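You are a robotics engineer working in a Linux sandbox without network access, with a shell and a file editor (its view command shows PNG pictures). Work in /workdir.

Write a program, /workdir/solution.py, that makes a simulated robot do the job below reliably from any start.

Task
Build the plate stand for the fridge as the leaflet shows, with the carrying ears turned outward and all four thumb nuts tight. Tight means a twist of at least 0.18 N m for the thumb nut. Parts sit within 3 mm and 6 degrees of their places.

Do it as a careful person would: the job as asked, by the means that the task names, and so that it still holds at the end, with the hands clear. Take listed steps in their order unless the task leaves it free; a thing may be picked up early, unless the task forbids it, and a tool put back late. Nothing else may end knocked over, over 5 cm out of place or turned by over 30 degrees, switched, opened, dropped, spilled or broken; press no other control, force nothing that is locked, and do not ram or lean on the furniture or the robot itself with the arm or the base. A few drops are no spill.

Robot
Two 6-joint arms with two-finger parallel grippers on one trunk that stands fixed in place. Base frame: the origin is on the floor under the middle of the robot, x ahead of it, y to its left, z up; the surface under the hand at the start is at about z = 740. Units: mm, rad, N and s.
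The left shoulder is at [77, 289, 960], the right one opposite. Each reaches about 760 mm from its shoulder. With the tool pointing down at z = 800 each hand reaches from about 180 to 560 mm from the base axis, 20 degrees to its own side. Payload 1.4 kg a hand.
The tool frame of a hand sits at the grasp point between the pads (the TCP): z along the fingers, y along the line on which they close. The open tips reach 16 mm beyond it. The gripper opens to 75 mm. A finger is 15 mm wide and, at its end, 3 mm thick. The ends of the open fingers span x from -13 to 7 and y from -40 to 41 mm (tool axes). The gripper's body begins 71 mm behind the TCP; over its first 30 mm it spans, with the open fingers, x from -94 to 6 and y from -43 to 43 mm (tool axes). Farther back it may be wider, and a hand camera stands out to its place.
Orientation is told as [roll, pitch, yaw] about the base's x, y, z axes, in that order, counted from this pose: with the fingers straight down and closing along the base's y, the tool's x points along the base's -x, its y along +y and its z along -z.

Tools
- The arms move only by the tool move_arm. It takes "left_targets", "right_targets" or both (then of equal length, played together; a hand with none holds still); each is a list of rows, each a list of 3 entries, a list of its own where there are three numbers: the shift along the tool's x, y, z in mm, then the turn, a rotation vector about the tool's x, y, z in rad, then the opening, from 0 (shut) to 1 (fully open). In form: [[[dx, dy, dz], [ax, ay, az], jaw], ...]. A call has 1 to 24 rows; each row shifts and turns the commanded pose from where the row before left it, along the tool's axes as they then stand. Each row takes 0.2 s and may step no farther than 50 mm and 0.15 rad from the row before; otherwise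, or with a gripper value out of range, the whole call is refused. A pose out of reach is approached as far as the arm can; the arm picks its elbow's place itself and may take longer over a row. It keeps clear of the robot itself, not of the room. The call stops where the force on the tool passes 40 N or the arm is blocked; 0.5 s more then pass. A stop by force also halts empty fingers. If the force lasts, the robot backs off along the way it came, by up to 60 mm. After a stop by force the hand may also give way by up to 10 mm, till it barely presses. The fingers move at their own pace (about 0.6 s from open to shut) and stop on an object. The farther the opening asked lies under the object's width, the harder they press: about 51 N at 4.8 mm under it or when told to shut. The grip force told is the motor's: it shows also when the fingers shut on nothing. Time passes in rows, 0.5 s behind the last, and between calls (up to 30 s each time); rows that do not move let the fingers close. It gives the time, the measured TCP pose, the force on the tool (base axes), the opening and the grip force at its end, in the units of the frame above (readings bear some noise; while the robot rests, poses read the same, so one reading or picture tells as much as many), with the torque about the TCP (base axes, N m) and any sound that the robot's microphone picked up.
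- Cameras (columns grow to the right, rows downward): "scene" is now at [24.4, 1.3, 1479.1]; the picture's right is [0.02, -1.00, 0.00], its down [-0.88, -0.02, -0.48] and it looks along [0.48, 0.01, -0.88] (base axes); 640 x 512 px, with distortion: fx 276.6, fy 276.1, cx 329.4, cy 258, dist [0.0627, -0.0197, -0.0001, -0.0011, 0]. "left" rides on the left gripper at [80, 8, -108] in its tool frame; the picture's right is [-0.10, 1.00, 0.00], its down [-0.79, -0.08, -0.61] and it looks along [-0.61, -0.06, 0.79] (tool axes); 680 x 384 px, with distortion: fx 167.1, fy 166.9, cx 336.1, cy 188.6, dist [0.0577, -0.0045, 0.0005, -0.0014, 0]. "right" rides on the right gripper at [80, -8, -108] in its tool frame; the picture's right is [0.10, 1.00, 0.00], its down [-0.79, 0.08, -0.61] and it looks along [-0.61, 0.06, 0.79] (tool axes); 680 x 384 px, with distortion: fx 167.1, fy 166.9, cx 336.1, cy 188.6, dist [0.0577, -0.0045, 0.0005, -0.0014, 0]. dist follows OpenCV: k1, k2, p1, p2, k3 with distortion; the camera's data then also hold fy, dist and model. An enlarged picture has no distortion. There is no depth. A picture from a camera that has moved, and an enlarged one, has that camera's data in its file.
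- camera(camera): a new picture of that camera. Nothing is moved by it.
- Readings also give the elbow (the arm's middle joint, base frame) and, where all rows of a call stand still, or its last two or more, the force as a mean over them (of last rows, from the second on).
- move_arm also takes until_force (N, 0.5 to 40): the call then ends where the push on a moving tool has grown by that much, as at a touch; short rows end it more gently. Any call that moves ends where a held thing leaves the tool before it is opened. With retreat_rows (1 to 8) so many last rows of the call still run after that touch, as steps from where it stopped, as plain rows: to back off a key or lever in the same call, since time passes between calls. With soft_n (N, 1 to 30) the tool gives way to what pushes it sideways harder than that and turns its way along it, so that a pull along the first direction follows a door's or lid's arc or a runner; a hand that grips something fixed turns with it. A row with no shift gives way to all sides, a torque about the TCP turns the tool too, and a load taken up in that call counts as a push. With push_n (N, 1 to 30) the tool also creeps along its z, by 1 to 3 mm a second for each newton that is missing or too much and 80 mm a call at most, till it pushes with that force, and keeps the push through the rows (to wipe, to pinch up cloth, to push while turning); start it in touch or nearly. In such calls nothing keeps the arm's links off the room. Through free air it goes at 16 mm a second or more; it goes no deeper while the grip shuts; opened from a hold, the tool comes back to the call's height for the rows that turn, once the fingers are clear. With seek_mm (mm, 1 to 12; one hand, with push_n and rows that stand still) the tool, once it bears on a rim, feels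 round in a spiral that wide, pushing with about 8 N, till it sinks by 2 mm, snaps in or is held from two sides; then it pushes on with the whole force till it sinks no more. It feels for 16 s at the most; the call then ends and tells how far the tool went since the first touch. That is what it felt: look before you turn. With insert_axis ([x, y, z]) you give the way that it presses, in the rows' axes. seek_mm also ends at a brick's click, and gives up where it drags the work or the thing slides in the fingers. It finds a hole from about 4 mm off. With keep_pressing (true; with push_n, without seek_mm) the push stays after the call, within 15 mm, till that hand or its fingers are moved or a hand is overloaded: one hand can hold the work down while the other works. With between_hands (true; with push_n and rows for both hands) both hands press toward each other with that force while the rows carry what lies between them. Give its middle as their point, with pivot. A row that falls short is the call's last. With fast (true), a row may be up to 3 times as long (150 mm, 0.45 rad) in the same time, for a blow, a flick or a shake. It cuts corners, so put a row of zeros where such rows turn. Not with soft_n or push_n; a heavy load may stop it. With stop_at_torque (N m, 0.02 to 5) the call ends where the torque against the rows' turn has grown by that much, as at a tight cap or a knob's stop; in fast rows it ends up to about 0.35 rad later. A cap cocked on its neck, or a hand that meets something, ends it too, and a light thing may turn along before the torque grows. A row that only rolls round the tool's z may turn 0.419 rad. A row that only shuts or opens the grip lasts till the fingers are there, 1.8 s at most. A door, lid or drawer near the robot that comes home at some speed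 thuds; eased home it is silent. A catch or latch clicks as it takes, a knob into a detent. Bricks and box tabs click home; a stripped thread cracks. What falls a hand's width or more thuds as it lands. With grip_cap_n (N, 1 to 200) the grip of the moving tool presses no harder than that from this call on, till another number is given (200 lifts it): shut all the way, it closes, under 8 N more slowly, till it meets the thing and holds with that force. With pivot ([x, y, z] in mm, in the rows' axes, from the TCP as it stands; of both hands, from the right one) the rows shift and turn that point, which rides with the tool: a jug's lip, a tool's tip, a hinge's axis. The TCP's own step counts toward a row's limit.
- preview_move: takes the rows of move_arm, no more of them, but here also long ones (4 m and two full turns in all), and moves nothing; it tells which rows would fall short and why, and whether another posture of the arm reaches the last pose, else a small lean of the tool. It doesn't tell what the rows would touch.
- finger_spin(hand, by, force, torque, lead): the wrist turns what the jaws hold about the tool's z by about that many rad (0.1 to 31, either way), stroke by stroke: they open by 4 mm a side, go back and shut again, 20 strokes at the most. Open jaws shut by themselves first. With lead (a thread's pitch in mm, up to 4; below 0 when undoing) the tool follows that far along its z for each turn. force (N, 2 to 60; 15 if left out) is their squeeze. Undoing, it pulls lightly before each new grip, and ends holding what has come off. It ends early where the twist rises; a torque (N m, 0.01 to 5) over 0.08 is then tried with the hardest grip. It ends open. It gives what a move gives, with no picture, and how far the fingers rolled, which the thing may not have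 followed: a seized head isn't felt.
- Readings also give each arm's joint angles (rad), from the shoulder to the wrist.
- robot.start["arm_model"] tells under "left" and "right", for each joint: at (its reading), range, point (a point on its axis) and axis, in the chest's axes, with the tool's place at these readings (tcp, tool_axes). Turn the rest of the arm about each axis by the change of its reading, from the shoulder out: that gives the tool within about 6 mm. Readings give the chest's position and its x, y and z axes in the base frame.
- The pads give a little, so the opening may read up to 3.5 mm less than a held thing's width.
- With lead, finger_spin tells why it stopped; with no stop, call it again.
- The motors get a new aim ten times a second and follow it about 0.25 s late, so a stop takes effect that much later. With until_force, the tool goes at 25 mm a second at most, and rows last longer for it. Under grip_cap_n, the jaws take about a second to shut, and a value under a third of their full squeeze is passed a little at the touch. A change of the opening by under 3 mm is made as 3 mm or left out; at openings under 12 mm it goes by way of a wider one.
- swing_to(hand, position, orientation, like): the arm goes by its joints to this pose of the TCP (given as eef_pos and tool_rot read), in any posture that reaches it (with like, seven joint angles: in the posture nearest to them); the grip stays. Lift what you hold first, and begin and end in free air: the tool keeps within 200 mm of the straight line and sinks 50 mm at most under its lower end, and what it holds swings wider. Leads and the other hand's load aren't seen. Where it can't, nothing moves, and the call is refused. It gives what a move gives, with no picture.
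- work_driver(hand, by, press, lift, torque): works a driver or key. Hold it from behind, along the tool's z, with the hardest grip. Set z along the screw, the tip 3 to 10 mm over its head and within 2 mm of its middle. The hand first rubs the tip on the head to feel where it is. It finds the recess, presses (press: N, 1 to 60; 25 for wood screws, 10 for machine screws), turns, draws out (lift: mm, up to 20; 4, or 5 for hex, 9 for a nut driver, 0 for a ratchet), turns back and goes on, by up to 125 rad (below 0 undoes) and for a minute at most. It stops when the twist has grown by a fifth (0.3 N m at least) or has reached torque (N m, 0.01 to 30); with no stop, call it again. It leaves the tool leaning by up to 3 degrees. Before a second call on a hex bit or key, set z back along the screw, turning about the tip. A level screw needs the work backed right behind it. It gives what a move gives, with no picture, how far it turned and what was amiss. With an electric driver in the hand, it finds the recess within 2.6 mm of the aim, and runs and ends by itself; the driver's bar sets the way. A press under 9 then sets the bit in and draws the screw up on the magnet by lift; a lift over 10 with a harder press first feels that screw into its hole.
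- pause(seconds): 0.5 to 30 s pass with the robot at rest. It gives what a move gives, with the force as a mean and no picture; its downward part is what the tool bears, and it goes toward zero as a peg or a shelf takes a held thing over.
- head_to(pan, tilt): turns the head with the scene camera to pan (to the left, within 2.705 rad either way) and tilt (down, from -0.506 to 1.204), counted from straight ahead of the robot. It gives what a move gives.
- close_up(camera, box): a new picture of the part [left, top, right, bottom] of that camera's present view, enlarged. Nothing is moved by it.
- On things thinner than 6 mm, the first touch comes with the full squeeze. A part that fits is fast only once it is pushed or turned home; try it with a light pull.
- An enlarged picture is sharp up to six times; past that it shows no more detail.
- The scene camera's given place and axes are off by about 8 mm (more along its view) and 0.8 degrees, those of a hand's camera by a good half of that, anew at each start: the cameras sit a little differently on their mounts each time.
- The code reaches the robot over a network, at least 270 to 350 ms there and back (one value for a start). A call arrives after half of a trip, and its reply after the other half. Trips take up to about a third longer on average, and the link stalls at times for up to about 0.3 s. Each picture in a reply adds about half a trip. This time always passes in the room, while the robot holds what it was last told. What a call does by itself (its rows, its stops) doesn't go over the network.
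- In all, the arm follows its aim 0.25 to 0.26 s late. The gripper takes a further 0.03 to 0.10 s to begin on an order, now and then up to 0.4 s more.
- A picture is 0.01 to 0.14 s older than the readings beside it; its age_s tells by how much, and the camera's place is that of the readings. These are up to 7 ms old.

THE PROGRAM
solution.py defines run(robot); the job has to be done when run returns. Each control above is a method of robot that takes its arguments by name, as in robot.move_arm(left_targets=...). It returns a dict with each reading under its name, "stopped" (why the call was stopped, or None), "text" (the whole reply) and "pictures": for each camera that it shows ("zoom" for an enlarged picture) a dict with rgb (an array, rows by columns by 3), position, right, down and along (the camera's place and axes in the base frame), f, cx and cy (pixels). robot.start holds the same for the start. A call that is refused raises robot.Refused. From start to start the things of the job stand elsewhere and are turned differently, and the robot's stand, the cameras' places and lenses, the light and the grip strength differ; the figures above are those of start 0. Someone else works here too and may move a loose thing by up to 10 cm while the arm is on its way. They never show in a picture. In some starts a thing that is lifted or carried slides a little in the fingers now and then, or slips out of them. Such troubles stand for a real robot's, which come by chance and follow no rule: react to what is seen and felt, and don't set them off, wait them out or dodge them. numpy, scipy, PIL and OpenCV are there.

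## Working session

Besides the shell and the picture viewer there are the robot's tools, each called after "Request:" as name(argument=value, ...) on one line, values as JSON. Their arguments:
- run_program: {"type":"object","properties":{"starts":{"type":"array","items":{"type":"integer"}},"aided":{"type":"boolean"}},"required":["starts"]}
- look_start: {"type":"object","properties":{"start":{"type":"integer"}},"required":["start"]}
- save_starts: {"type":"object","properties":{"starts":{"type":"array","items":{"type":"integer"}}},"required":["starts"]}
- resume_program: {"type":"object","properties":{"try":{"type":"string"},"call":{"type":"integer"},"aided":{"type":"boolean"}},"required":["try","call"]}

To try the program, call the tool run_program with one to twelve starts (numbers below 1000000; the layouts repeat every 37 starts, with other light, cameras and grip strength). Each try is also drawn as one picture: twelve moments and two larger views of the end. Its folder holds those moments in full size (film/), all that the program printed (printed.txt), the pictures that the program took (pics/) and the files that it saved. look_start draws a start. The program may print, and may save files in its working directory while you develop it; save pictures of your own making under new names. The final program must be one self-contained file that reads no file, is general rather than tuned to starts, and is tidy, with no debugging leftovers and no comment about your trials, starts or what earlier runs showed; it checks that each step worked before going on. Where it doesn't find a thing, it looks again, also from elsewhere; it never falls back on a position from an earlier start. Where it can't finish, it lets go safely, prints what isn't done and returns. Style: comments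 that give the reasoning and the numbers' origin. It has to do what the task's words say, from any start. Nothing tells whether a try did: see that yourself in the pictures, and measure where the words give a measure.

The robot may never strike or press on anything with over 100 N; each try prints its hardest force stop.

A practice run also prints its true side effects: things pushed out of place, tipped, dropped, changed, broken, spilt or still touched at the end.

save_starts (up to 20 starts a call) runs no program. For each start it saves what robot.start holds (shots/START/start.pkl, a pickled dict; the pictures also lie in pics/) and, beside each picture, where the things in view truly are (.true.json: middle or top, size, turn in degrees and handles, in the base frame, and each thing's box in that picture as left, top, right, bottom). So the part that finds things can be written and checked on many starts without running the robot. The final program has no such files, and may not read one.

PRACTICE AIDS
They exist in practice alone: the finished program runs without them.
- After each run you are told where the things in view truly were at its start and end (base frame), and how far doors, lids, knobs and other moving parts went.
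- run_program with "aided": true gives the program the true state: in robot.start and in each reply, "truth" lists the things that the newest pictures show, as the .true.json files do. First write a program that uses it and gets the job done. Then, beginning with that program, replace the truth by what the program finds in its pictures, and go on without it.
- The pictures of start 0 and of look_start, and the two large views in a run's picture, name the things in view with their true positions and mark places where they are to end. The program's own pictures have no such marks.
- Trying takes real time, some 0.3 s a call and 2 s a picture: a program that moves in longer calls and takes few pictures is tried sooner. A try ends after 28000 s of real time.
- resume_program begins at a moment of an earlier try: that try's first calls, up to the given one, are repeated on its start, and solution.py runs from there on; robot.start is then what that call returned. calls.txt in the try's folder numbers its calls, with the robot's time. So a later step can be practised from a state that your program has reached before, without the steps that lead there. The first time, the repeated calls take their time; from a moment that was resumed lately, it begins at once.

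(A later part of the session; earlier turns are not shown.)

```bash
cd /workdir; cat p/70_*.py
```

```text
# ---------------------------------------------------------------------------------- planning

MARGIN = 16.0  # kept from everything on long moves: the arm trails by up to 1 cm, and things are known to 5 mm
SLACK = 0.03  # kept from the joints' ends, so that the commands can lead (rad)
BACK = 65.0  # a hand looks at a part from this far before it takes it
LIFT = 25.0  # a part goes straight up this far, off its peg or rails, before it is carried
OWN_GAP = 10.0  # the robot won't take a hand nearer than this to its mounting plate
HAND_BOX = np.array([(-94, -70, -150), (104, 70, TIP)])
HAND_BALLS = np.array([(-5, 0, -5, 25), (-25, 0, -45, 42), (-44, 0, -90, 62), (35, 0, -118, 25), (88, 0, -118, 32)])


def apart(A, B):
    """How far the hand's ends are moved from one tool pose to another."""
    return norm(put(A, HAND_BOX) - put(B, HAND_BOX), axis=-1).max(-1)


def hand_points(opening, dense=False):
    """The hand's corners in the tool's frame, the fingers' first; if dense, points between them too."""
    groups = [put(Y, s.corners) for s in FINGER for Y in (shift(y=opening / 2), MIRROR @ shift(y=opening / 2))]
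    groups += [s.corners for s in PALM]
    if dense:
        groups = [(a + b) / 2 for g in groups for a, b in itertools.combinations_with_replacement(g, 2)]
    return np.vstack(groups)


def hand_gap(points, opening):
    """How far points in the tool's frame are from the hand, at least."""
    beside = np.column_stack([points[:, 0], abs(points[:, 1]) - opening / 2, points[:, 2]])
    return np.min([(p @ s.planes[:, :3].T + s.planes[:, 3]).max(1)
                   for p, solids in ((beside, FINGER), (points, PALM)) for s in solids], axis=0)


def arm_balls(frames):
    """Balls (n, 8, 4) that cover forearm and wrist, sized from pictures of the arm."""
    elbow, pitch, wrist, tool = (frame[..., :3, 3] for frame in frames)
    centres = [elbow + s * (pitch - elbow) for s in (0, 0.25, 0.5, 0.75, 1)]
    centres += [(pitch + wrist) / 2, wrist, put(frames[2], [(-10, 0, 60)])[..., 0, :]]
    radii = np.broadcast_to([45, 45, 45, 45, 45, 45, 55, 42], tool.shape[:-1] + (8,))
    return np.concatenate([np.stack(centres, -2), radii[..., None]], -1)


def own_gap(frames):
    """With the wrist bent and rolled far, the camera comes to the hand's own forearm."""
    camera = put(frames[3], PALM[3].corners.mean(0, keepdims=True))
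    return norm(camera - arm_balls(frames)[:, 3:5, :3], axis=2).min(1) - 72


def put_balls(T, rows):
    return np.concatenate([put(T, rows[:, :3]), np.broadcast_to(rows[:, 3:], (*T.shape[:-2], len(rows), 1))], -1)


def arms_gap(arms, postures):
    """How far the two arms keep from each other, in postures whose arrays broadcast."""
    a, b = (np.concatenate([arm_balls(frames), put_balls(frames[3], HAND_BALLS)], -2)
            for frames in (arm.frames(q) for arm, q in zip(arms, postures)))
    a, b = a[..., :, None, :], b[..., None, :, :]
    return (norm(a[..., :3] - b[..., :3], axis=-1) - a[..., 3] - b[..., 3]).min((-1, -2))


def row_of_balls(a, b, radius=4):
    return np.insert(np.linspace(a, b, int(norm(np.subtract(a, b)) / 12)), 3, radius, axis=1)


JOINT_WEIGHTS = np.array([1, 1, 1, 0.6, 0.5, 0.3])


def leg(a, b):
    """Postures from a (left out) to b, 25 mrad apart at most."""
    return np.linspace(a, b, 2 + int(abs(b - a).max() / 0.025))[1:]


def by_stops(stops, free):
    """The shortest free way from the first posture to the second through any of the others."""
    cost = norm((stops[:, None] - stops) * JOINT_WEIGHTS, axis=2) + 0.25
    checked = set()
    for _ in range(100):
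        distance, before = dijkstra(cost, indices=1, return_predecessors=True)
        if np.isinf(distance[0]):
            break
        way = [0]
        while way[-1] != 1:
            way.append(before[way[-1]])
        # The legs at the ends are the likeliest to be blocked.
        for i, j in sorted(set(zip(way, way[1:])) - checked, key=min):
            if not free(leg(stops[i], stops[j])).all():
                cost[i, j] = cost[j, i] = np.inf
                break
            checked.add((i, j))
        else:
            return stops[way]
    return None


def by_trees(stops, free):
    """A free way from the first posture to the second, by random trees that grow from both till they meet."""
    def grow(tree, target):
        branch = min(tree, key=lambda way: norm((way[-1] - target) * JOINT_WEIGHTS))
        steps = leg(branch[-1], target)
        count = np.r_[free(steps), False].argmin()
        if count:
            tree.append([*branch, steps[count - 1]])
        return count, count == len(steps)

    random, trees = np.random.default_rng(0), [[[end]] for end in stops[:2]]
    for _ in range(1000):
        tree, other = sorted(trees, key=lambda t: len(t) * random.random())
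        near = tree[random.integers(len(tree))][-1] if random.random() < 0.8 else random.choice(stops)
        if grow(tree, near + random.normal(size=6) * random.choice((0.04, 0.1, 0.25)) / JOINT_WEIGHTS)[0] \
                and grow(other, tree[-1][-1])[1]:
            rough = trees[0][-1] + trees[1][-1][-2::-1]
            way, k = rough[:1], 0
            while k < len(rough) - 1:
                k = next((j for j in range(len(rough) - 1, k + 1, -1) if free(leg(rough[k], rough[j])).all()), k + 1)
                way.append(rough[k])
            return np.array(way)
    return None


class Room:
    """All that an arm has to keep clear of: the furniture, some things, and perhaps the other arm."""

    def __init__(self, chart, things, other=None, posture=None):
        self.chart = chart
        small = [balls(*thing) for thing in things] + [row_of_balls((153, -420, 889), (153, 420, 889), 4 + OWN_GAP)]
        if chart.leaflet is not None:
            small += [row_of_balls((x, y, TABLE), (x + LEAN * CARD, y, TABLE + CARD)) for x, y in chart.leaflet]
        # The head's mast and the shoulders, with room for the distance that the robot keeps from itself.
        self.large = np.array([(0, 0, z, 70) for z in range(920, 1400, 70)] + [(60, y, 950, 70) for y in (300, -300)])
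        if other is not None:
            frames = other.frames(other.q if posture is None else posture)
            small.append(np.insert(put(frames[3], hand_points(other.opening, True)), 3, 4 if posture is None else 0, axis=1))
            self.large = np.vstack([self.large, arm_balls(frames)])
        self.small = np.vstack(small)
        self.tree = cKDTree(self.small[:, :3])

    def furniture_gap(self, points):
        """How far points are from the robot's plate, the leaflet and what stands beside the table."""
        x, y, z = np.moveaxis(points, -1, 0)
        low, high = self.chart.sides
        gap = np.maximum(PLATE.lo - points, points - PLATE.hi).max(-1) - OWN_GAP
        # Beyond the table's sides there may be a wall, or someone else's things.
        gap = np.minimum(gap, np.minimum(y - low, high - y) + 15)
        if self.chart.leaflet is not None:
            (x0, y0), (x1, y1) = self.chart.leaflet
            before = x0 + (x1 - x0) * (y - y0) / (y1 - y0) + LEAN * (z - TABLE) - x
            gap = np.minimum(gap, np.max([before, y0 - y, y - y1, z - TABLE - CARD], axis=0))
        return np.minimum(gap, (norm(points[..., None, :] - self.large[:, :3], axis=-1) - self.large[:, 3]).min(-1))

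    def ball_gap(self, rows, floor=True):
        """How far balls (n, k, 4) keep from everything, for each n."""
        centres, radii = rows[..., :3], rows[..., 3]
        distance, nearest = self.tree.query(centres, k=3)
        gap = np.minimum((distance - self.small[nearest, 3]).min(-1), self.furniture_gap(centres))
        if floor:
            gap = np.minimum(gap, centres[..., 2] - self.chart.height(centres))
        return (gap - radii).min(-1)

    def clearance(self, arm, q, opening, load=None, dig=0.0):
        """How far the arm in postures q (n, 6) keeps from everything, up to 30 mm; -99 out of reach.

        The fingertips may come `dig` mm nearer to the floor than that.
        """
        out = np.full(len(q), -99.0)
        valid = arm.slack(q) > SLACK
        if not valid.any():
            return out
        frames = arm.frames(q[valid])
        T, body, corners = frames[3], arm_balls(frames), hand_points(opening)
        points = put(T, corners)
        floor = points[..., 2] - self.chart.height(points) + dig * (corners[:, 2] > -11)
        gap = np.minimum(np.minimum(floor, self.furniture_gap(points)).min(1), self.ball_gap(body[:, 2:])).clip(None, 30)
        gap[own_gap(frames) < 0] = -99
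        near = self.small[cKDTree(T[:, :3, 3]).query(self.small[:, :3])[0] < 210]
        local = put(inv(T), near[:, :3])
        n, m = np.nonzero(((local > HAND_BOX[0] - 35) & (local < HAND_BOX[1] + 35)).all(2) & (gap > -5)[:, None])
        np.minimum.at(gap, n, hand_gap(local[n, m], opening) - near[m, 3])
        if load is not None:
            gap = np.minimum(gap, self.ball_gap(put_balls(T, load)))
        out[valid] = gap
        return out

    def route(self, arm, goal):
        """Postures that lead to the goal posture by a free way; None if there is none."""
        opening, load = max(arm.opening, arm.jaw), arm.load
        ends = np.array([arm.q, goal])
        poses, gaps = arm.frames(ends)[3], self.clearance(arm, ends, opening, load)
        stops = [np.r_[end[0], 0, 1.2, 0.5, np.pi / 2, roll] for end in ends for roll in (0, *ends[:, 5])]
        for T in poses:
            outward = np.r_[unit(T[:2, 3] - (60, 300 * arm.sign)), 0]
            for up, inward, pitch in itertools.product((30, 65, 105, 150, 200, 260), (0, 60, 140, -60), (0, 0.5)):
                via = twist(np.r_[0, 0, 0, pitch * np.cross(outward, UP)]) @ T
                via[:3, 3] = T[:3, 3] + up * UP - inward * outward
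                stops.append(arm.solve(via))
            stops += [arm.solve(T @ shift(z=-back)) for back in (30, 70)]

        for search_way, margin, widening in ((by_stops, MARGIN, 0.2), (by_stops, MARGIN, 0.06),
                                             (by_trees, MARGIN, 0.1), (by_trees, 0.6 * MARGIN, 0.03)):
            def free(q):
                # Next to its ends a way may be as tight as they are.
                gone = apart(arm.frames(np.nan_to_num(q))[3][:, None], poses)
                needed = np.minimum(margin, (gaps.clip(-20) - 2.5 + widening * gone).min(1))
                return self.clearance(arm, q, opening, load) >= needed

            way = search_way(np.vstack([ends, np.array(stops)[free(np.array(stops))]]), free)
            if way is not None:
                return way[1:]
        return None

    def access(self, arm, T, width, spare=7.0):
        """What it costs to bring the hand, open by `spare` mm a side, to each of the tool poses T,
        and the poses from which to do it: straight back along the fingers, or straight up."""
        cost, before = np.full(len(T), np.inf), T.copy()
        q, opening = arm.solve(T), width + 2 * spare
        gap = self.clearance(arm, q, opening, dig=9)
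        index = np.flatnonzero(gap > 0)
        gap = np.minimum(gap[index], self.clearance(arm, q[index], width + spare / 2, dig=9) + 2)
        for extra, direction in ((0, -T[index, :3, 2]), (0.3, UP)):
            way = np.repeat(T[None, index], 4, 0)
            way[..., :3, 3] += np.array([0.15, 0.35, 0.65, 1])[:, None, None] * BACK * direction
            postures = arm.solve(way)
            gaps = self.clearance(arm, postures.reshape(-1, 6), opening, dig=9).reshape(4, -1)
            least = np.minimum(gap, np.minimum(gaps[:3].min(0), gaps[3] - 5))
            reach = np.minimum(arm.slack(postures[3]), arm.slack(q[index]))
            total = np.where(least > 0, extra + (np.maximum(8 - least, 0) / 3) ** 2 + 1.5 * ramp(reach, 0.25, 0) ** 2, np.inf)
            better = total < cost[index]
            cost[index[better]], before[index[better]] = total[better], way[3, better]
        return cost, before


class Choice:
    """For one arm and each grip of a kind: the least cost, and the tool's poses that go with it."""

    def __init__(self, cost, **poses):
        """The arguments have a first axis of alternatives; the best of them is kept."""
        best, grips = cost.argmin(0), np.arange(cost.shape[1])
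        self.cost = cost[best, grips]
        self.poses = {name: value[best, grips] for name, value in poses.items()}

    def __getitem__(self, g):
        return {name: value[g] for name, value in self.poses.items()}


def takes(room, arm, part, grips, letting_go=False, failed=(), tried=()):
    """How an arm can take a resting part by each of the grips, or let go of one that it has put there.

    Tool poses like those that have `failed` are avoided. The more have been `tried` for a
    look, the more one like the last is preferred.
    """
    X = np.repeat((part.X @ part.kind.same)[:, None], len(grips), 1)
    T = X @ np.array([grip.release @ grip.held if letting_go else grip.pose for grip in grips])
    cost, before = np.full(T.shape[:2], np.inf), T.copy()
    lifted = arm.slack(arm.solve(shift(z=LIFT) @ T)) > SLACK
    for span in {grip.span for grip in grips}:
        which = lifted & (T[..., 2, 2] < 0.1) & [grip.span == span for grip in grips]
        cost[which], before[which] = room.access(arm, T[which], span)
    # Rails and pegs on the mats show as clutter; a fingertip shouldn't land on any.
    for g, grip in enumerate(grips):
        tips = put(T[:, g], [(x, y * (grip.span / 2 + d), TIP) for x in (-6, 6) for y in (1, -1) for d in (2, 9)])
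        cost[:, g] += 3 * (room.chart.read(room.chart.clutter, tips) & (tips[..., 2] < TABLE + 2 * MAT)).mean(1)
        cost[:, g] += grip.cost * (not letting_go)
    for pose in failed:
        cost += 4 * ramp(apart(T, pose), 60, 10)
    if tried:
        cost += 1.5 * len(tried) ** 2 * ramp(apart(T, tried[-1]), 10, 40)
    return Choice(cost, part=X, tool=T, before=before)


def fits(room, arm, kind, stand, place, grips):
    """How an arm can bring a part to its place in the stand. `room` has the stand in it.

    Besides the poses it tells how high over its place the part is clear of all, and from what
    height it has to slide down the rod by itself because the hand can go no lower.
    """
    upright = kind.same[kind.same[:, 2, 2] > 0]
    X = np.repeat((stand @ place @ upright)[:, None], len(grips), 1)
    T = X @ np.array([grip.held for grip in grips])
    cost, before, (clear, drop) = np.full(T.shape[:2], np.inf), T.copy(), np.zeros((2, *T.shape[:2]))
    top = ROD_TOP - place[2, 3]
    lifts = np.r_[np.arange(0, top, 12), top + 10, top + MARGIN + 6]
    for g, grip in enumerate(grips):
        twin = next(k for k, other in enumerate(grips) if other.final == grip.final and (other.held == grip.held).all())
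        if twin < g:
            for table in (cost, T, before, clear, drop):
                table[:, g] = table[:, twin]
        if twin < g or not grip.final:
            continue
        q = arm.solve(np.array([shift(z=lift) for lift in lifts])[:, None] @ T[:, g])
        reach = arm.slack(q)
        turns = np.flatnonzero(reach[len(lifts) // 2 if kind is RING else -2] > SLACK)
        if kind is NUT:  # the wrist has to roll a quarter turn on from there
            rolled = [arm.slack(arm.solve(T[turns, g] @ turn(2, roll))) for roll in (0.5, 1.0, 1.6)]
            turns = turns[np.min(rolled, axis=0) > SLACK]
        if not len(turns):
            continue
        gaps = room.clearance(arm, q[:, turns].reshape(-1, 6), grip.width + 8).reshape(len(lifts), -1)
        for k, s in enumerate(turns):
            free = np.flatnonzero(gaps[:, k] > -99)
            high = free[-1] if len(free) else 0
            blocked = np.flatnonzero(gaps[:high + 1, k] < (0.5 if kind in (RING, NUT, EAR) else 3))
            low = blocked[-1] + 1 if len(blocked) else 0
            # Only a sleeve may slide, once it is well on its rod, and less far than would make it thud.
            if low == 0 or (kind in (SHORT, LONG) and low <= high and lifts[low] <= min(top - 25, 75)):
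                clear[s, g], drop[s, g] = lifts[high], lifts[low]
                cost[s, g] = (lifts[low] / 40) ** 2 + 2 * ramp(reach[low:high + 1, s].min(), 0.25, 0) ** 2 \
                    + (max(8 - gaps[low + 1:high + 1, k].min(initial=8), 0) / 3) ** 2
        if kind is not NUT:  # which the hand leaves the way it came
            possible = np.flatnonzero(np.isfinite(cost[:, g]))
            T[possible, g, 2, 3] += drop[possible, g]
            leave, before[possible, g] = room.access(arm, T[possible, g], grip.width, spare=4)
            cost[possible, g] += 0.3 * leave
    return Choice(cost, part=X, tool=T, before=before, clear=clear, drop=drop)


def rolling(arm, X, start, end, step, sink=0.0):
    """Postures that turn a hand clockwise about a nut at X, from one angle to another, as it sinks by so many mm."""
    shares = eased(abs(end - start) / step)
    path = arm.solve(np.array([shift(z=-s * sink) @ X @ turn(2, -start - s * (end - start)) @ NUT.grips[0].held for s in shares]))
    if np.isnan(path).any():
        raise Trouble(f"the {arm.side} hand can't turn the nut")
    return path


def stroke(arm, X):
    """The clockwise angles between which a hand can turn about a nut at X, 3 rad at most and as far from its limits as can be."""
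    angles = np.arange(-3.2, 3.21, 0.1)
    q = arm.solve(X @ turn(2, -angles) @ NUT.grips[0].held)
    here = abs(angles).argmin()
    room = np.where(own_gap(arm.frames(np.nan_to_num(q))) > 0, arm.slack(q), -1)
    ends = [(i, j) for i in range(here + 1) for j in range(here + 1, min(i + 31, len(angles)))]
    i, j = max(ends, key=lambda e: (e[1] - e[0]) * ramp(room[e[0]:e[1] + 1].min(), 0, 0.12) + room[e[0]:e[1] + 1].min())
    return angles[i], angles[j]


def on_level_ground(chart, points):
    """For rows of points: 0 if all lie on the bare table, MAT if all on a clear piece of mat, else NaN."""
    table = morph(chart.table & (1 - chart.mats), cv2.MORPH_ERODE, 5, 5)
    mat = morph(chart.mats & (1 - chart.clutter), cv2.MORPH_ERODE, 7, 7)
    return np.where(chart.read(table, points).all(-1), 0, np.where(chart.read(mat, points).all(-1), MAT, np.nan))


def spots(room, kind, count):
    """Roomy, level places where a part can be put down the right way up, well spread over the table."""
    yaws = around(1) if kind.round else around(12)[:12 // len(kind.same)]
    X = np.array([shift(x, y, TABLE) @ turn(2, yaw) for x in range(220, 560, 20) for y in range(-480, 500, 20) for yaw in yaws])
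    core = balls(kind.body, np.eye(4))
    X[:, 2, 3] += on_level_ground(room.chart, put(X, np.vstack([core[:, :3], kind.corners[::3]])))
    X = X[np.isfinite(X[:, 2, 3])]
    gap = room.ball_gap(put_balls(X, core), floor=False)
    X, gap = X[gap > 20], gap[gap > 20]
    # Near the middle both arms reach it.
    appeal, out = np.minimum(gap, 70) - 0.15 * norm(X[:, :2, 3] - (380, 0), axis=1), []
    while len(out) < count and (appeal > -np.inf).any():
        out.append(Part(kind, X[appeal.argmax()]))
        away = norm(put(X, kind.holes) - put(out[-1].X, kind.holes), axis=-1).max(-1)
        appeal = np.where(away < 50, -np.inf, appeal - 30 * ramp(away, 200, 50))
    return out


class Onward:
    """What it costs to bring a part from a hand to any of its open places, for each arm and grip."""

    STOP = 3.0  # for putting it down and taking it anew
    HAND_OVER = 9.0  # for passing it to the other hand in the air
    EASY = 4.0  # a way that costs less than this is taken without looking further

    def __init__(self, room, arms, kind, stand, places):
        self.room, self.arms, self.kind, self.stops = room, arms, kind, None
        self.cost = {arm: np.min([fits(room, arm, kind, stand, place, kind.grips).cost for place in places], axis=0) for arm in arms}

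    def allow_stops(self, more):
        """Lets it be put down on the way, twice at most, or handed over; `stops` gets the places with the cost from there."""
        if self.stops is None:
            places = more + spots(self.room, self.kind, 10)
            down, up = ([{arm: takes(self.room, arm, place, self.kind.grips, letting_go).cost for arm in self.arms}
                         for place in places] for letting_go in (True, False))
            for _ in range(2):
                rest = [self.STOP + min((take[arm] + self.cost[arm]).min() for arm in self.arms) for take in up]
                self.cost = {arm: np.min([cost, *(d[arm] + r for d, r in zip(down, rest))], axis=0) for arm, cost in self.cost.items()}
            self.stops = [(place, r) for place, r in zip(places, rest) if np.isfinite(r)]
            self.in_one_hand = self.cost
            self.cost = {arm: np.minimum(self.cost[arm], self.HAND_OVER + self.cost[arm.rig.other(arm)].min()) for arm in self.arms}


def meeting(chart, things, giver, onward):
    """Where in the air one hand can pass its part to the other, for which each grip costs `onward`.

    Tells the part's pose there, the taking grip, and the taker's pose in the part's frame.
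    """
    taker, kind = giver.rig.other(giver), giver.part.kind
    turns = np.tile(np.eye(4), (1500, 1, 1))
    turns[:, :3, :3] = Rotation.random(len(turns), random_state=0).as_matrix()
    X = np.concatenate([shift(x, y, z) @ turns @ shift(*-kind.middle) for x in (330, 430) for y in (-70, 0, 70) for z in (1010, 1090)])

    def reach(arm, T):
        return np.minimum(arm.slack(arm.solve(T)), arm.slack(arm.solve(T @ shift(z=-BACK))))

    ease = reach(giver, X @ giver.hold)
    X, ease, options = X[ease > 0.12], ease[ease > 0.12], []
    for g in onward.argsort()[:24]:
        grip = kind.grips[g]
        for hold in kind.same @ grip.pose:
            # Each hand has to be clear of the other, with the open one anywhere on its way in or out.
            gap = min(hand_gap(put(inv(a) @ b @ shift(z=-back), hand_points(wide + 10, True)), narrow).min() for back in (0, 12, 30)
                      for a, b, narrow, wide in ((giver.hold, hold, giver.grip.width, grip.width), (hold, giver.hold, grip.width, giver.grip.width)))
            if gap > 4 and np.isfinite(onward[g]):
                both = np.minimum(ease, reach(taker, X @ hold))
                options += [(onward[g] + grip.cost + 3 * ramp(gap, 12, 4) + 4 * ramp(both[k], 0.5, 0), X[k], grip, hold)
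                            for k in np.argsort(-both)[:8] if both[k] > 0.12]
    for _, pose, grip, hold in sorted(options, key=lambda option: option[0])[:200]:
        qa, qb = (arm.solve(pose @ h @ np.array([np.eye(4), shift(z=-BACK)])) for arm, h in ((giver, giver.hold), (taker, hold)))
        room = Room(chart, things)
        if min(room.clearance(giver, qa, FULL, giver.load).min(), room.clearance(taker, qb, FULL).min()) > MARGIN + 5 \
                and Room(chart, [], giver, qa[0]).clearance(taker, qb, grip.width + 10).min() > 2:
            return pose, grip, hold
    raise Trouble(f"the {kind.name} can't be passed from hand to hand")


def can_take(room, arms, part):
    return any(np.isfinite(takes(room, arm, part, part.kind.grips).cost).any() for arm in arms)


def viewpoints(room, arm, target, distance):
    """Free postures from which a hand's camera has the target 17 degrees off the fingers' way,
    which is clear of them, and the tool's poses in these."""
    eye = arm.rig.cal.mounts[arm.side][:3, 3] + distance * np.array([-np.sin(0.3), 0, np.cos(0.3)])
    T = shift(*target) @ np.array([turn(2, yaw) @ turn(1, -pitch) @ turn(2, roll) @ DOWN @ shift(*-eye)
                                   for yaw in around(18) for pitch in (0, 0.3, 0.6, 0.9) for roll in (0, 0.8, -0.8)])
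    q = arm.solve(T)
    free = (arm.slack(q) > 0.15) & (T[:, 0, 3] > 205) & (room.clearance(arm, q, FULL) > MARGIN + 10)
    return q[free], T[free]


def overreach(arms, X):
    """For stands at X: how far the worst rod's end lies beyond where a hand can turn a nut, fingers straight down."""
    rods, radii, beyond = put(X, [(*rod, 0) for rod in RODS]), np.arange(320.0, 420.0), []
    for arm in arms:
        shoulder = np.array([60, 300 * arm.sign, 0])
        T = np.array([shift(*shoulder) @ shift(r, 0, TABLE + ROD_TOP + 5) for r in radii]) @ NUT.grips[0].held
        beyond.append(norm((rods - shoulder)[..., :2], axis=-1) - radii[arm.slack(arm.solve(T)) > 0.05].max(initial=320))
    return np.min(beyond, axis=0).max(-1)


def stand_goals(chart, parts, arms, here):
    """Better places for the stand, on the bare table: the best first, each with the parts in its way."""
    X = np.array([shift(x, y, TABLE) @ turn(2, yaw_of(here) + yaw) for x in range(280, 440, 10)
                  for y in range(-140, 150, 10) for yaw in np.radians(np.arange(-100, 101, 10))])
    rim = np.array([(x, y, 0) for x in np.linspace(-135, 135, 10) for y in np.linspace(-75, 75, 6)])
    X = X[(on_level_ground(chart, put(X, rim)) == 0) & (overreach(arms, X) < overreach(arms, here) - 15)]
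    gaps = np.full((len(X), len(parts) + 1), 99.0)
    for k, part in enumerate(parts):
        core = balls(*part.thing)
        gaps[:, k] = (norm(np.maximum(abs(put(inv(X), core[:, :3])[..., :2]) - (135, 75), 0), axis=-1) - core[:, 3]).min(1)
    far, near = overreach(arms, X), put(X, [(*rod, 0) for rod in RODS])[..., 0].min(1)
    cost = (np.maximum(far + 40, 0) / 40) ** 2 + 10 * (far > 0) + (np.maximum(260 - near, 0) / 20) ** 2 \
        + (ramp(gaps, 60, 8) ** 2 + 4 * (gaps < 8)).sum(1)
    while np.isfinite(cost).any():
        best = cost.argmin()
        yield X[best], [part for part, gap in zip(parts, gaps[best]) if gap < 8]
        cost[norm(put(X, rim[[0, -1]]) - put(X[best], rim[[0, -1]]), axis=-1).max(-1) < 35] = np.inf


def carried(here, goal, lift, shares):
    """The stand's poses, lifted, on the way to the goal."""
    yaw = yaw_of(inv(here) @ goal)
    return np.array([shift(*(s * (goal - here)[:3, 3] + lift * UP)) @ here @ turn(2, s * yaw) for s in shares])


def carry_plan(chart, loose, group, arms, here, goal):
    """How both hands, on two rods that lie diagonally, carry the stand `group` to the goal: the lift,
    and for each arm its tool's poses in the stand's frame (holding, before, after). None if they can't."""
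    room, core = Room(chart, loose), np.vstack([balls(body, Y) for body, Y in group])
    # Low over the table, else over the flat parts, else over the standing sleeves.
    lift = next((h for h in (18, 45, 100) if room.ball_gap(put_balls(carried(here, goal, h, np.linspace(0, 1, 19)), core)).min() > 12), None)
    if lift is None:
        return None
    way = np.array([here, *carried(here, goal, lift, np.linspace(0, 1, 7)), goal])
    rooms = [Room(chart, loose + [(body, X @ Y) for body, Y in group]) for X in (here, goal)]
    filled = max(put(Y, body[0].corners)[:, 2].max() for body, Y in group)
    grips = [(turn(2, yaw) @ Grip((0, 0, z), 8, pitch).pose, (pitch / 60) ** 2 + z / 100) for yaw in around(24)
             for z in (ROD_TOP - 45, ROD_TOP - 9) if z > filled + 6 for pitch in (0, 20, 35, 50, 65)]

    def best_holds(arm, rod):
        G, cost = shift(*rod) @ np.array([G for G, _ in grips]), np.array([c for _, c in grips])
        q = arm.solve(way[:, None] @ G)
        reach = arm.slack(q).min(0)
        cost = cost + 3 * ramp(reach, 0.3, 0) ** 2
        keep = [k for k in cost.argsort() if reach[k] > 0.08][:40]
        G, cost, q = G[keep], cost[keep], q[:, keep]
        cost[room.clearance(arm, q.reshape(-1, 6), 8).reshape(q.shape[:2]).min(0) < MARGIN] = np.inf
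        (start, before), (end, after) = (r.access(arm, X @ G, 8) for r, X in zip(rooms, (here, goal)))
        cost += 0.3 * (start + end)
        keep = np.isfinite(cost)
        poses = np.stack([G, inv(here) @ before, inv(goal) @ after], 1)
        return cost[keep], np.concatenate([q, arm.solve(np.array([before, after]))])[:, keep], poses[keep]

    best = np.inf, None
    for rod, opposite in zip(RODS, RODS[::-1]):
        (cost_a, qa, poses_a), (cost_b, qb, poses_b) = best_holds(arms[0], rod), best_holds(arms[1], opposite)
        if len(cost_a) and len(cost_b):
            # All along the way, and while either hand comes or goes with the other one holding on.
            last = len(way) - 1
            pairs = [(k, k) for k in range(len(way))] + [(0, -2), (-2, 0), (last, -1), (-1, last)]
            gap = np.min([arms_gap(arms, (qa[i, :, None], qb[j, None])) for i, j in pairs], axis=0)
            cost = np.where(gap > 25, cost_a[:, None] + cost_b + 2 * ramp(gap, 70, 25), np.inf)
            i, j = np.unravel_index(cost.argmin(), cost.shape)
            if cost[i, j] < best[0]:
                best = cost[i, j], (lift, dict(zip(arms, (poses_a[i], poses_b[j]))))
    return best[1]
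```

```bash
cd /workdir; sed -n 1,430p p/80_*.py
```

```text
# --------------------------------------------------------------------------------------- job

PITCH = 1.25  # of the rods' M8 thread
RUN_DOWN = 38.5  # from the thread's start, a nut needs six turns to get to its ear (rad)
TIGHT = 0.18  # as the task asks (N m)
TWIST_DOUBT = 0.1  # by how much friction and noise can make a twist read too high
NUT_OPEN = 38.0  # the jaws' opening between strokes
OFF_NUT = 24.0  # raised by this much from a nut, the fingertips are 1 cm over the rod's end
HOVER = 5.0  # a part is lined up this far over the rod's end
STAND_POINTS = np.array([(1.12 * x, 1.65 * y, 0) for x, y in RODS] + [(x, y, ROD_TOP) for x, y in RODS])


def park_pose(arm):
    """Up and to the side, out of the head camera's view of the table."""
    return shift(330, 400 * arm.sign, 1170) @ turn(2, 0.3 * arm.sign) @ turn(1, -1.1) @ DOWN


class Job:
    def __init__(self, robot):
        self.rig = Rig(robot)
        self.cal, self.arms = self.rig.cal, self.rig.arms
        self.chart = None
        self.parts = []  # the loose ones
        self.seated = []  # (kind, pose in the stand's frame)
        self.lined_up = None  # (arm, kind, place) while a part is over its rods
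        self.started, self.to_turn = None, 0.0  # the place of a nut that isn't tight yet, and how far it has to go
        self.failed = []  # where a tool was in grips that came to nothing
        self.ghosts = []  # where a part seemed to be, but wasn't on a closer look
        self.homes = {}  # for each kind, round what point its parts lay at first
        self.searched = []  # the places at which a hand's camera has looked for missing parts
        self.surveyed = False  # whether nothing has been taken away since the head camera's last look

    # ---- what is where

    @property
    def group(self):
        return [(STAND.body, np.eye(4))] + [(kind.body, Y) for kind, Y in self.seated]

    @property
    def wanted(self):
        """How many parts of each kind must lie about."""
        gone = [kind for kind, _ in self.seated] + [arm.part.kind for arm in self.arms if arm.part]
        return {kind: count - gone.count(kind) for kind, count in KIT.items()}

    def stand_things(self):
        return [(body, self.cal.stand() @ Y) for body, Y in self.group]

    def loose(self, without=None):
        return [part.thing for part in self.parts if part is not without]

    def room(self, arm=None, without=None):
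        other = arm and self.rig.other(arm)
        return Room(self.chart, self.stand_things() + self.loose(without) + (self.in_hand(other) if arm else []), other)

    def in_hand(self, arm):
        return [(arm.part.kind.body, arm.pose @ inv(arm.hold))] if arm.part else []

    def take_in_stand(self, name, q, view, fit):
        if not self.cal.saw_stand(name, q, view.camera, fit):
            self.cal.move_stand(fit.X)
            self.cal.saw_stand(name, q, view.camera, fit)

    def survey(self):
        """Parks the arms and finds the stand and the loose parts with the head camera."""
        for arm in self.arms:
            self.park(arm)
        picture = self.rig.overview()
        view = self.rig.scene_view(picture)
        fit = view.fit(self.group, self.cal.stand(), LEVEL, others=self.loose()) if self.chart else None
        if fit is None or fit.good < SURE:
            fit = max(filter(None, (fit, find_stand(view, self.group[1:]))), key=lambda f: f.good)
            if fit.good < LIKELY:
                raise Trouble("the base isn't to be seen")
            self.cal.move_stand(fit.X)
        self.take_in_stand("scene", None, view, fit)
        view = self.rig.scene_view(picture)
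        self.chart = Chart(view, self.stand_things() + self.loose())
        more = {kind: count + (count > 0) * sum(g.kind is kind for g in self.ghosts) for kind, count in self.wanted.items()}
        found = search(view, self.chart, self.cal.stand(), self.stand_things(), more)
        # What a hand's camera has seen is known better.
        close = [part for part in self.parts if part.close]
        found = [part for part in found if not any(part.is_near(other) for other in self.ghosts + close)]
        missed = [part for part in self.parts if not any(part.is_near(other) for other in close + found)]
        for part in missed:
            # One that no longer shows is doubtful, unless the stand hides it now.
            if view.hidden(put(part.X, part.kind.corners), self.stand_things(), 3).mean() < 0.3:
                part.good = min(part.good, LIKELY) - 0.02
        self.keep(close + found + missed)
        self.chart, self.surveyed = Chart(view, self.stand_things() + self.loose()), True

    def keep(self, parts):
        """Takes the surest so many of each kind for the loose parts."""
        parts = sorted(parts, key=lambda p: (not p.close, -p.good))
        self.parts = [part for kind, count in self.wanted.items() for part in [p for p in parts if p.kind is kind][:count]]
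        for kind in {part.kind for part in self.parts} - self.homes.keys():
            self.homes[kind] = np.median([p.centre for p in self.parts if p.kind is kind], axis=0)

    def look_closer(self, kind, target):
        """Finds the parts of a kind round a point anew, with a hand's camera from as nearly above as it can get."""
        options = []
        for arm, distance in itertools.product(self.arms, (220, 300, 400)):
            for T in viewpoints(self.room(), arm, target, distance)[1]:
                sight = unit(put(T @ self.cal.mounts[arm.side], np.zeros(3)) - target)
                options.append((np.arccos(sight[2]) + distance / 400 + angle_between(T, park_pose(arm)) / 8, arm, T))
        if not options:
            return
        _, arm, T = min(options, key=lambda option: option[0])
        self.go(arm, T, FULL)
        view = self.rig.look(arm, target + np.array([(x, y, 0) for x in (-110, 110) for y in (-110, 110)]), 200)
        in_view = [p for p in self.parts if p.kind is kind and view.inside(view.pixels(put(p.X, kind.corners))).mean() > 0.4]
        rest = [p for p in self.parts if p not in in_view]
        found = search(view, self.chart, self.cal.stand(), self.stand_things() + [p.thing for p in rest], {kind: self.wanted[kind]})
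        found = [part for part in found if part.good > SEEN]
        for part in found:
            part.close = True
        for part in in_view:
            if not any(part.is_near(other) for other in found):
                part.close, part.good = False, min(part.good, LIKELY) - 0.1
                (rest if part.good > DOUBTFUL else self.ghosts).append(part)
        self.keep(found + rest)

    def hunt(self, kind):
        """Looks closer at the next piece of the table, first where such parts lay and behind the stand. False if none is left."""
        targets = np.array([(x, y, TABLE) for x in (290, 460, 630) for y in np.arange(-480, 481, 160)])
        likely = np.array([self.cal.stand()[:3, 3] + (120, 0, 0), *([self.homes[kind]] if kind in self.homes else [])])
        for target in targets[norm(targets[:, None] - likely, axis=2).min(1).argsort()]:
            if not any(norm(target - place) < 50 for place in self.searched):
                self.searched.append(target)
                self.look_closer(kind, target)
                return True
        return False

    def see_stand(self, arm, view=None, also=()):
        """The stand's pose as a hand's camera sees it now."""
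        view = view or self.rig.look(arm, put(self.cal.stand(), STAND_POINTS))
        others = [*also, *self.in_hand(arm), *hand_at(self.rig.other(arm).pose, self.rig.other(arm).opening)]
        fit = find_stand_again(view, self.group[1:], self.cal.stand(), others)
        if fit.good < LIKELY:
            raise Trouble("the base isn't where it was")
        # The parts in it have play, so the last word goes to its board and rods.
        others += [(body, fit.X @ Y) for body, Y in self.group[1:]]
        fit = view.fit(self.group[:1], fit.X, (3, 3, 3, 0.01, 0.01, 0.01), others=others, widths=(3, 2, 2))
        self.take_in_stand(arm.side, arm.read, view, fit)
        moved = self.cal.camera(arm.side, arm.read) @ inv(view.camera)
        fit = view.fit(self.group[:1], fit.X, (1, 1, 1, 0.002, 0.002, 0.002), inv(moved) @ self.cal.stand(), others=others, widths=(2, 2))
        view.move(moved)
        return moved @ fit.X

    def see_part(self, arm, part):
        """Finds a loose part, and those next to it, anew in a hand's camera."""
        reach = part.centre + 30 * np.vstack([np.eye(3), -np.eye(3)])
        view = self.rig.look(arm, np.vstack([put(part.X, part.kind.corners), reach]), 120)
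        near = [p for p in self.parts if p is not part and norm(p.centre - part.centre) < 70]
        for p in [*near, part]:
            others = self.stand_things() + self.loose(p)
            X, good = find_again(view, p, others, thorough=p is part)
            if good > (SURE if p is not part else SEEN if p.kind is NUT else LIKELY):
                p.X, p.close = X, p is part
            elif p is part:
                self.parts.remove(part)
                self.ghosts.append(part)
                raise Trouble(f"the {part.kind.name} isn't where it was")

    def see_hold(self, arm):
        """Measures how a part sits in the fingers."""
        self.check_hold(arm)
        kind, tool = arm.part.kind, arm.pose
        view = self.rig.look(arm, put(tool @ inv(arm.hold), kind.corners), 130)
        fit = find_held(view, kind, tool, arm.hold)
        arm.hold = inv(fit.X) @ tool
        return fit

    def holds(self, arm):
        # The pads give, so a held thing may read up to 3.5 mm thin.
        return -4.5 < arm.opening - arm.grip.width < 3

    def check_hold(self, arm):
        if not self.holds(arm):
            name, arm.part = arm.part.kind.name, None
            raise Trouble(f"the {name} isn't in the hand as it should be")

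    # ---- moves

    def go(self, arm, T, opening=None):
        """Takes a hand to T by a free way, once the other one is out of the way."""
        other = self.rig.other(arm)
        if other.jaw > 0 or other.part:
            self.park(other)
        self.travel(arm, T, opening)

    def travel(self, arm, T, opening=None):
        self.rig.get_in_step(arm)
        if opening is not None:
            arm.jaw = min(opening, FULL)
        goal = arm.solve(T)
        postures = None if np.isnan(goal).any() else self.room(arm).route(arm, goal)
        if postures is None:
            raise Trouble(f"the {arm.side} hand has no free way")
        arm.way_out = None
        self.rig.follow({arm: arm.sweep(postures)}, free=True)
        arm.way_out = T

    def park(self, arm):
        if norm((arm.pose - park_pose(arm))[:3, 3]) > 40:
            self.travel(arm, park_pose(arm))

    def straight(self, arm, T, step=15.0, free=False):
        self.rig.follow({arm: arm.line(T, step)}, free)

    def approach(self, arm, T):
        """Goes straight to T in two moves; the first shows how the joints lag on this way."""
        near = T.copy()
        near[:3, 3] += 0.45 * (arm.pose - T)[:3, 3]
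        self.straight(arm, near, free=True)
        self.straight(arm, T, 10)

    def begin(self):
        for arm in self.arms:
            self.rig.get_in_step(arm)
            # The hands start over the rods. Tipping them outward as they rise keeps them in reach.
            T = turn(1, -0.4) @ arm.pose
            T[:3, 3] = arm.pose[:3, 3] + (30, 0, 50)
            self.rig.follow({arm: arm.sweep([arm.solve(T), arm.solve(park_pose(arm))])}, free=True)
        self.rig.call("head_to", pan=0.0, tilt=1.03)

    def calibrate(self, arm):
        """Shows a hand's camera the stand from four postures that differ as much as they can."""
        q, T = viewpoints(self.room(), arm, put(self.cal.stand(), (0, 0, 80)), 340)
        lens, chosen, pictures = self.rig.lenses[arm.side], [], []
        novelty = -norm(q - np.median(q, axis=0), axis=1)
        while len(chosen) < 4:
            chosen.append(novelty.argmax())
            novelty = norm((q[:, None] - q[chosen]) * [2, 2, 2, 1, 1, 0.5], axis=2).min(1)
        for k in sorted(chosen, key=lambda k: T[k, 2, 2]):
            self.go(arm, T[k], FULL)
            pictures.append(self.rig.snap(arm.side, lens["f"] * np.array([-1, -1, 1, 0.13]) + [lens["cx"], lens["cy"]] * 2))
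            self.see_stand(arm, self.rig.hand_view(arm, pictures[-1]))
        self.cal.saw_fingertips(arm.side, pictures, arm.opening)

    # ---- the base

    def bring_stand_near(self):
        """Carries the base to where every nut can be reached from straight above."""
        while overreach(self.arms, self.cal.stand()) > 8:
            here = self.cal.stand()
            for goal, blockers in itertools.islice(stand_goals(self.chart, self.parts, self.arms, here), 30):
                plan = carry_plan(self.chart, [p.thing for p in self.parts if p not in blockers], self.group, self.arms, here, goal)
                if plan:
                    break
            else:
                raise Trouble("there is no way to bring the base into reach")
            # Next to the finished stand, a part may be out of any hand's way.
            built = [(STAND.body, goal)] + [(kind.body, goal @ Y) for kind, places in STEPS for Y in places]
            blockers += [p for p in self.parts if norm(p.centre - goal[:3, 3]) < 330 and p not in blockers
                         and not can_take(Room(self.chart, built), self.arms, p) and can_take(self.room(without=p), self.arms, p)]
            if blockers:
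                self.set_aside(blockers[0], [(STAND.body, X) for X in carried(here, goal, 0, (0.5, 1))])
            else:
                self.carry_stand(goal, *plan)
                self.survey()

    def carry_stand(self, goal, lift, holds):
        for arm, (hold, before, _) in holds.items():
            self.go(arm, self.cal.stand() @ before, 22)
            stand = self.see_stand(arm)
            self.approach(arm, stand @ hold)
            self.rig.set_jaws({arm: 0})
            if not 5 < arm.opening < 11:
                raise Trouble("a hand has missed its rod")
        here = self.cal.stand()
        rows = max(norm((goal - here)[:3, 3]), 130 * angle_between(here, goal)) / 9
        up = eased(lift / 8)
        way = np.array([*(shift(z=s * lift) @ here for s in up), *carried(here, goal, lift, eased(rows)),
                        *(shift(z=(1 - s) * lift) @ goal for s in up)])
        try:
            self.rig.follow({arm: arm.solve(way @ hold) for arm, (hold, _, _) in holds.items()})
        except Trouble:
            # Stopped on the way: it is set down where it is.
            poses = [arm.pose @ inv(hold) for arm, (hold, _, _) in holds.items()]
            x, y, z = np.mean(poses, axis=0)[:3, 3]
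            goal = shift(x, y, TABLE) @ turn(2, yaw_of(sum(poses)))
            way = np.array([shift(z=(1 - s) * (z - TABLE)) @ goal for s in up])
            self.rig.follow({arm: arm.solve(way @ hold) for arm, (hold, _, _) in holds.items()})
        finally:
            self.cal.move_stand(goal, 15)
            for arm, (_, _, after) in holds.items():
                arm.way_out = goal @ after
        self.rig.set_jaws({arm: 22 for arm in holds})
        for arm in holds:
            self.straight(arm, arm.way_out)
            self.travel(arm, park_pose(arm))

    # ---- parts

    def choose(self, kind, places):
        """The loose part of a kind that is easiest to bring to one of the places, the arm for it, and the way on."""
        options = []
        for part in self.parts:
            if part.kind is kind:
                room = self.room(without=part)
                options.append((part, room, {arm: takes(room, arm, part, kind.grips, failed=self.failed).cost for arm in self.arms}))
        options = [o for o in options if np.isfinite(list(o[2].values())).any()]
        options.sort(key=lambda o: np.min(list(o[2].values())) + 3 * (1 - o[0].good))
        best = np.inf, None
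        for part, room, take in options:
            onward = Onward(room, self.arms, kind, self.cal.stand(), places)
            if min((take[arm] + onward.cost[arm]).min() for arm in self.arms) > Onward.EASY:
                onward.allow_stops(self.shelves(kind))
            for arm in self.arms:
                if (take[arm] + onward.cost[arm]).min() < best[0]:
                    best = (take[arm] + onward.cost[arm]).min(), (part, arm, onward)
            if best[0] < Onward.EASY + Onward.STOP:
                break
        return best[1]

    def shelves(self, kind):
        """Places on the stand where a part can be put down for the other hand: for nuts, the upper bars."""
        bars = [Y for k, Y in self.seated if k is BAR and Y[2, 3] > LOWER_BARS + 10]
        return [Part(kind, self.cal.stand() @ Y @ shift(z=11)) for Y in bars if kind is NUT]

    def pick(self, arm, part, onward):
        """Takes a part by the grip that costs least, with `onward` counted in for each."""
        grips, tried = part.kind.grips, []
        for _ in range(5):
            take = takes(self.room(without=part), arm, part, grips, failed=self.failed, tried=tried)
            g = (take.cost + onward).argmin()
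            if np.isinf(take.cost[g] + onward[g]):
                raise Trouble(f"the {part.kind.name} can't be taken as it lies")
            plan, opening = take[g], grips[g].span + 14
            if tried and apart(plan["before"], arm.pose) < 30:
                break
            self.go(arm, plan["before"], opening)
            self.see_part(arm, part)
            tried.append(plan["tool"])
        else:
            raise Trouble(f"the {part.kind.name} looks different from each side")
        arm.jaw = opening
        self.failed.append(plan["tool"])
        part.close = self.surveyed = False
        self.approach(arm, plan["tool"])
        self.rig.set_jaws({arm: 0})
        self.parts.remove(part)
        self.has_taken(arm, part, grips[g], plan["tool"])
        arm.way_out = shift(z=LIFT) @ plan["tool"]
        self.straight(arm, arm.way_out, 10)
        self.see_hold(arm)
        self.failed.pop()

    def has_taken(self, arm, part, grip, aimed):
        """Notes how a part is held: the jaws centre it and set it square, but leave the hand's other errors."""
        arm.part, arm.grip = part, grip
        arm.hold = grip.held @ twist(untwist(inv(aimed) @ arm.pose) * [1, 0, 1, 0, 1, 0])
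        self.check_hold(arm)

    def hand_over(self, giver, onward):
        """Passes a part to the other hand in the air; that turns it over if need be."""
        taker, part = self.rig.other(giver), giver.part
        X, grip, hold = meeting(self.chart, self.stand_things() + self.loose(), giver, onward)
        self.go(giver, X @ giver.hold)
        giver.way_out = None
        self.see_hold(giver)
        X = giver.pose @ inv(giver.hold)
        self.travel(taker, X @ hold @ shift(z=-BACK), grip.width + 14)
        for back in (25, 0):
            view = self.rig.look(taker, put(X, part.kind.corners), 130)
            fit = find_in_air(view, part.kind, X, hand_at(giver.pose, giver.opening))
            if fit.good < LIKELY:
                raise Trouble(f"the {taker.side} hand doesn't see the {part.kind.name} that is held out")
            X = fit.X
            self.straight(taker, X @ hold @ shift(z=-back), 8, free=back > 0)
        self.rig.set_jaws({taker: 0})
        self.has_taken(taker, part, grip, X @ hold)
        taker.way_out = None
        self.let_go(giver, giver.pose @ shift(z=-BACK))
        self.see_hold(taker)

    def let_go(self, arm, before):
        part, opening = arm.part, arm.grip.width + 9
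        self.rig.set_jaws({arm: opening})
        arm.part, arm.way_out = None, before
        self.straight(arm, before, 12)
        return part

    def best_stop(self, arm, stops):
        """How to put the held part on the stop that costs least, of some (spot, cost from there); or None."""
        room, grip, best = self.room(), arm.grip.as_held(arm.hold), (np.inf, None)
        for spot, rest in stops:
            down = takes(room, arm, spot, [grip], letting_go=True)
            if down.cost[0] + rest < best[0]:
                best = down.cost[0] + rest, down[0]
        return best[1]

    def put_down(self, arm, stops):
        plan = self.best_stop(arm, stops)
        if plan is None:
            raise Trouble(f"there is no place to put the {arm.part.kind.name} down")
        self.go(arm, shift(z=LIFT) @ plan["tool"])
        self.see_hold(arm)
        T = plan["part"] @ arm.grip.release @ arm.hold
        self.straight(arm, shift(z=6) @ T, 10, free=True)
        # A millimetre too deep, so that it surely stands; the arm gives.
        self.straight(arm, shift(z=-1) @ T, 4)
        part = self.let_go(arm, plan["before"] @ inv(plan["tool"]) @ T)
        self.parts.append(Part(part.kind, plan["part"]))

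    def set_aside(self, part, keep_free):
        """Puts a part that is in the way somewhere else."""
        room = self.room(without=part)
        places = spots(Room(self.chart, self.stand_things() + self.loose() + keep_free), part.kind, 10)
        options = []
        for arm in self.arms:
            onward = np.min([takes(room, arm, place, part.kind.grips, True).cost for place in places], axis=0)
            options.append(((takes(room, arm, part, part.kind.grips).cost + onward).min(), arm, onward))
        _, arm, onward = min(options, key=lambda o: o[0])
        self.pick(arm, part, onward)
        self.put_down(arm, [(place, 0.0) for place in places])

    def in_the_way(self, part):
        """A loose part that can be taken, and has to go before this one can; or None."""
        def free(p, without):
            return can_take(Room(self.chart, self.stand_things() + [q.thing for q in self.parts if q not in without]), self.arms, p)

        near = sorted((p for p in self.parts if 0 < norm(p.centre - part.centre) < 280), key=lambda p: norm(p.centre - part.centre))
        if not free(part, [part, *near]):
            return None
        for p in near[::-1]:
            if free(part, [part, *(q for q in near if q is not p)]):
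                near.remove(p)
        return next((p for p in near if free(p, [p])), None)
```

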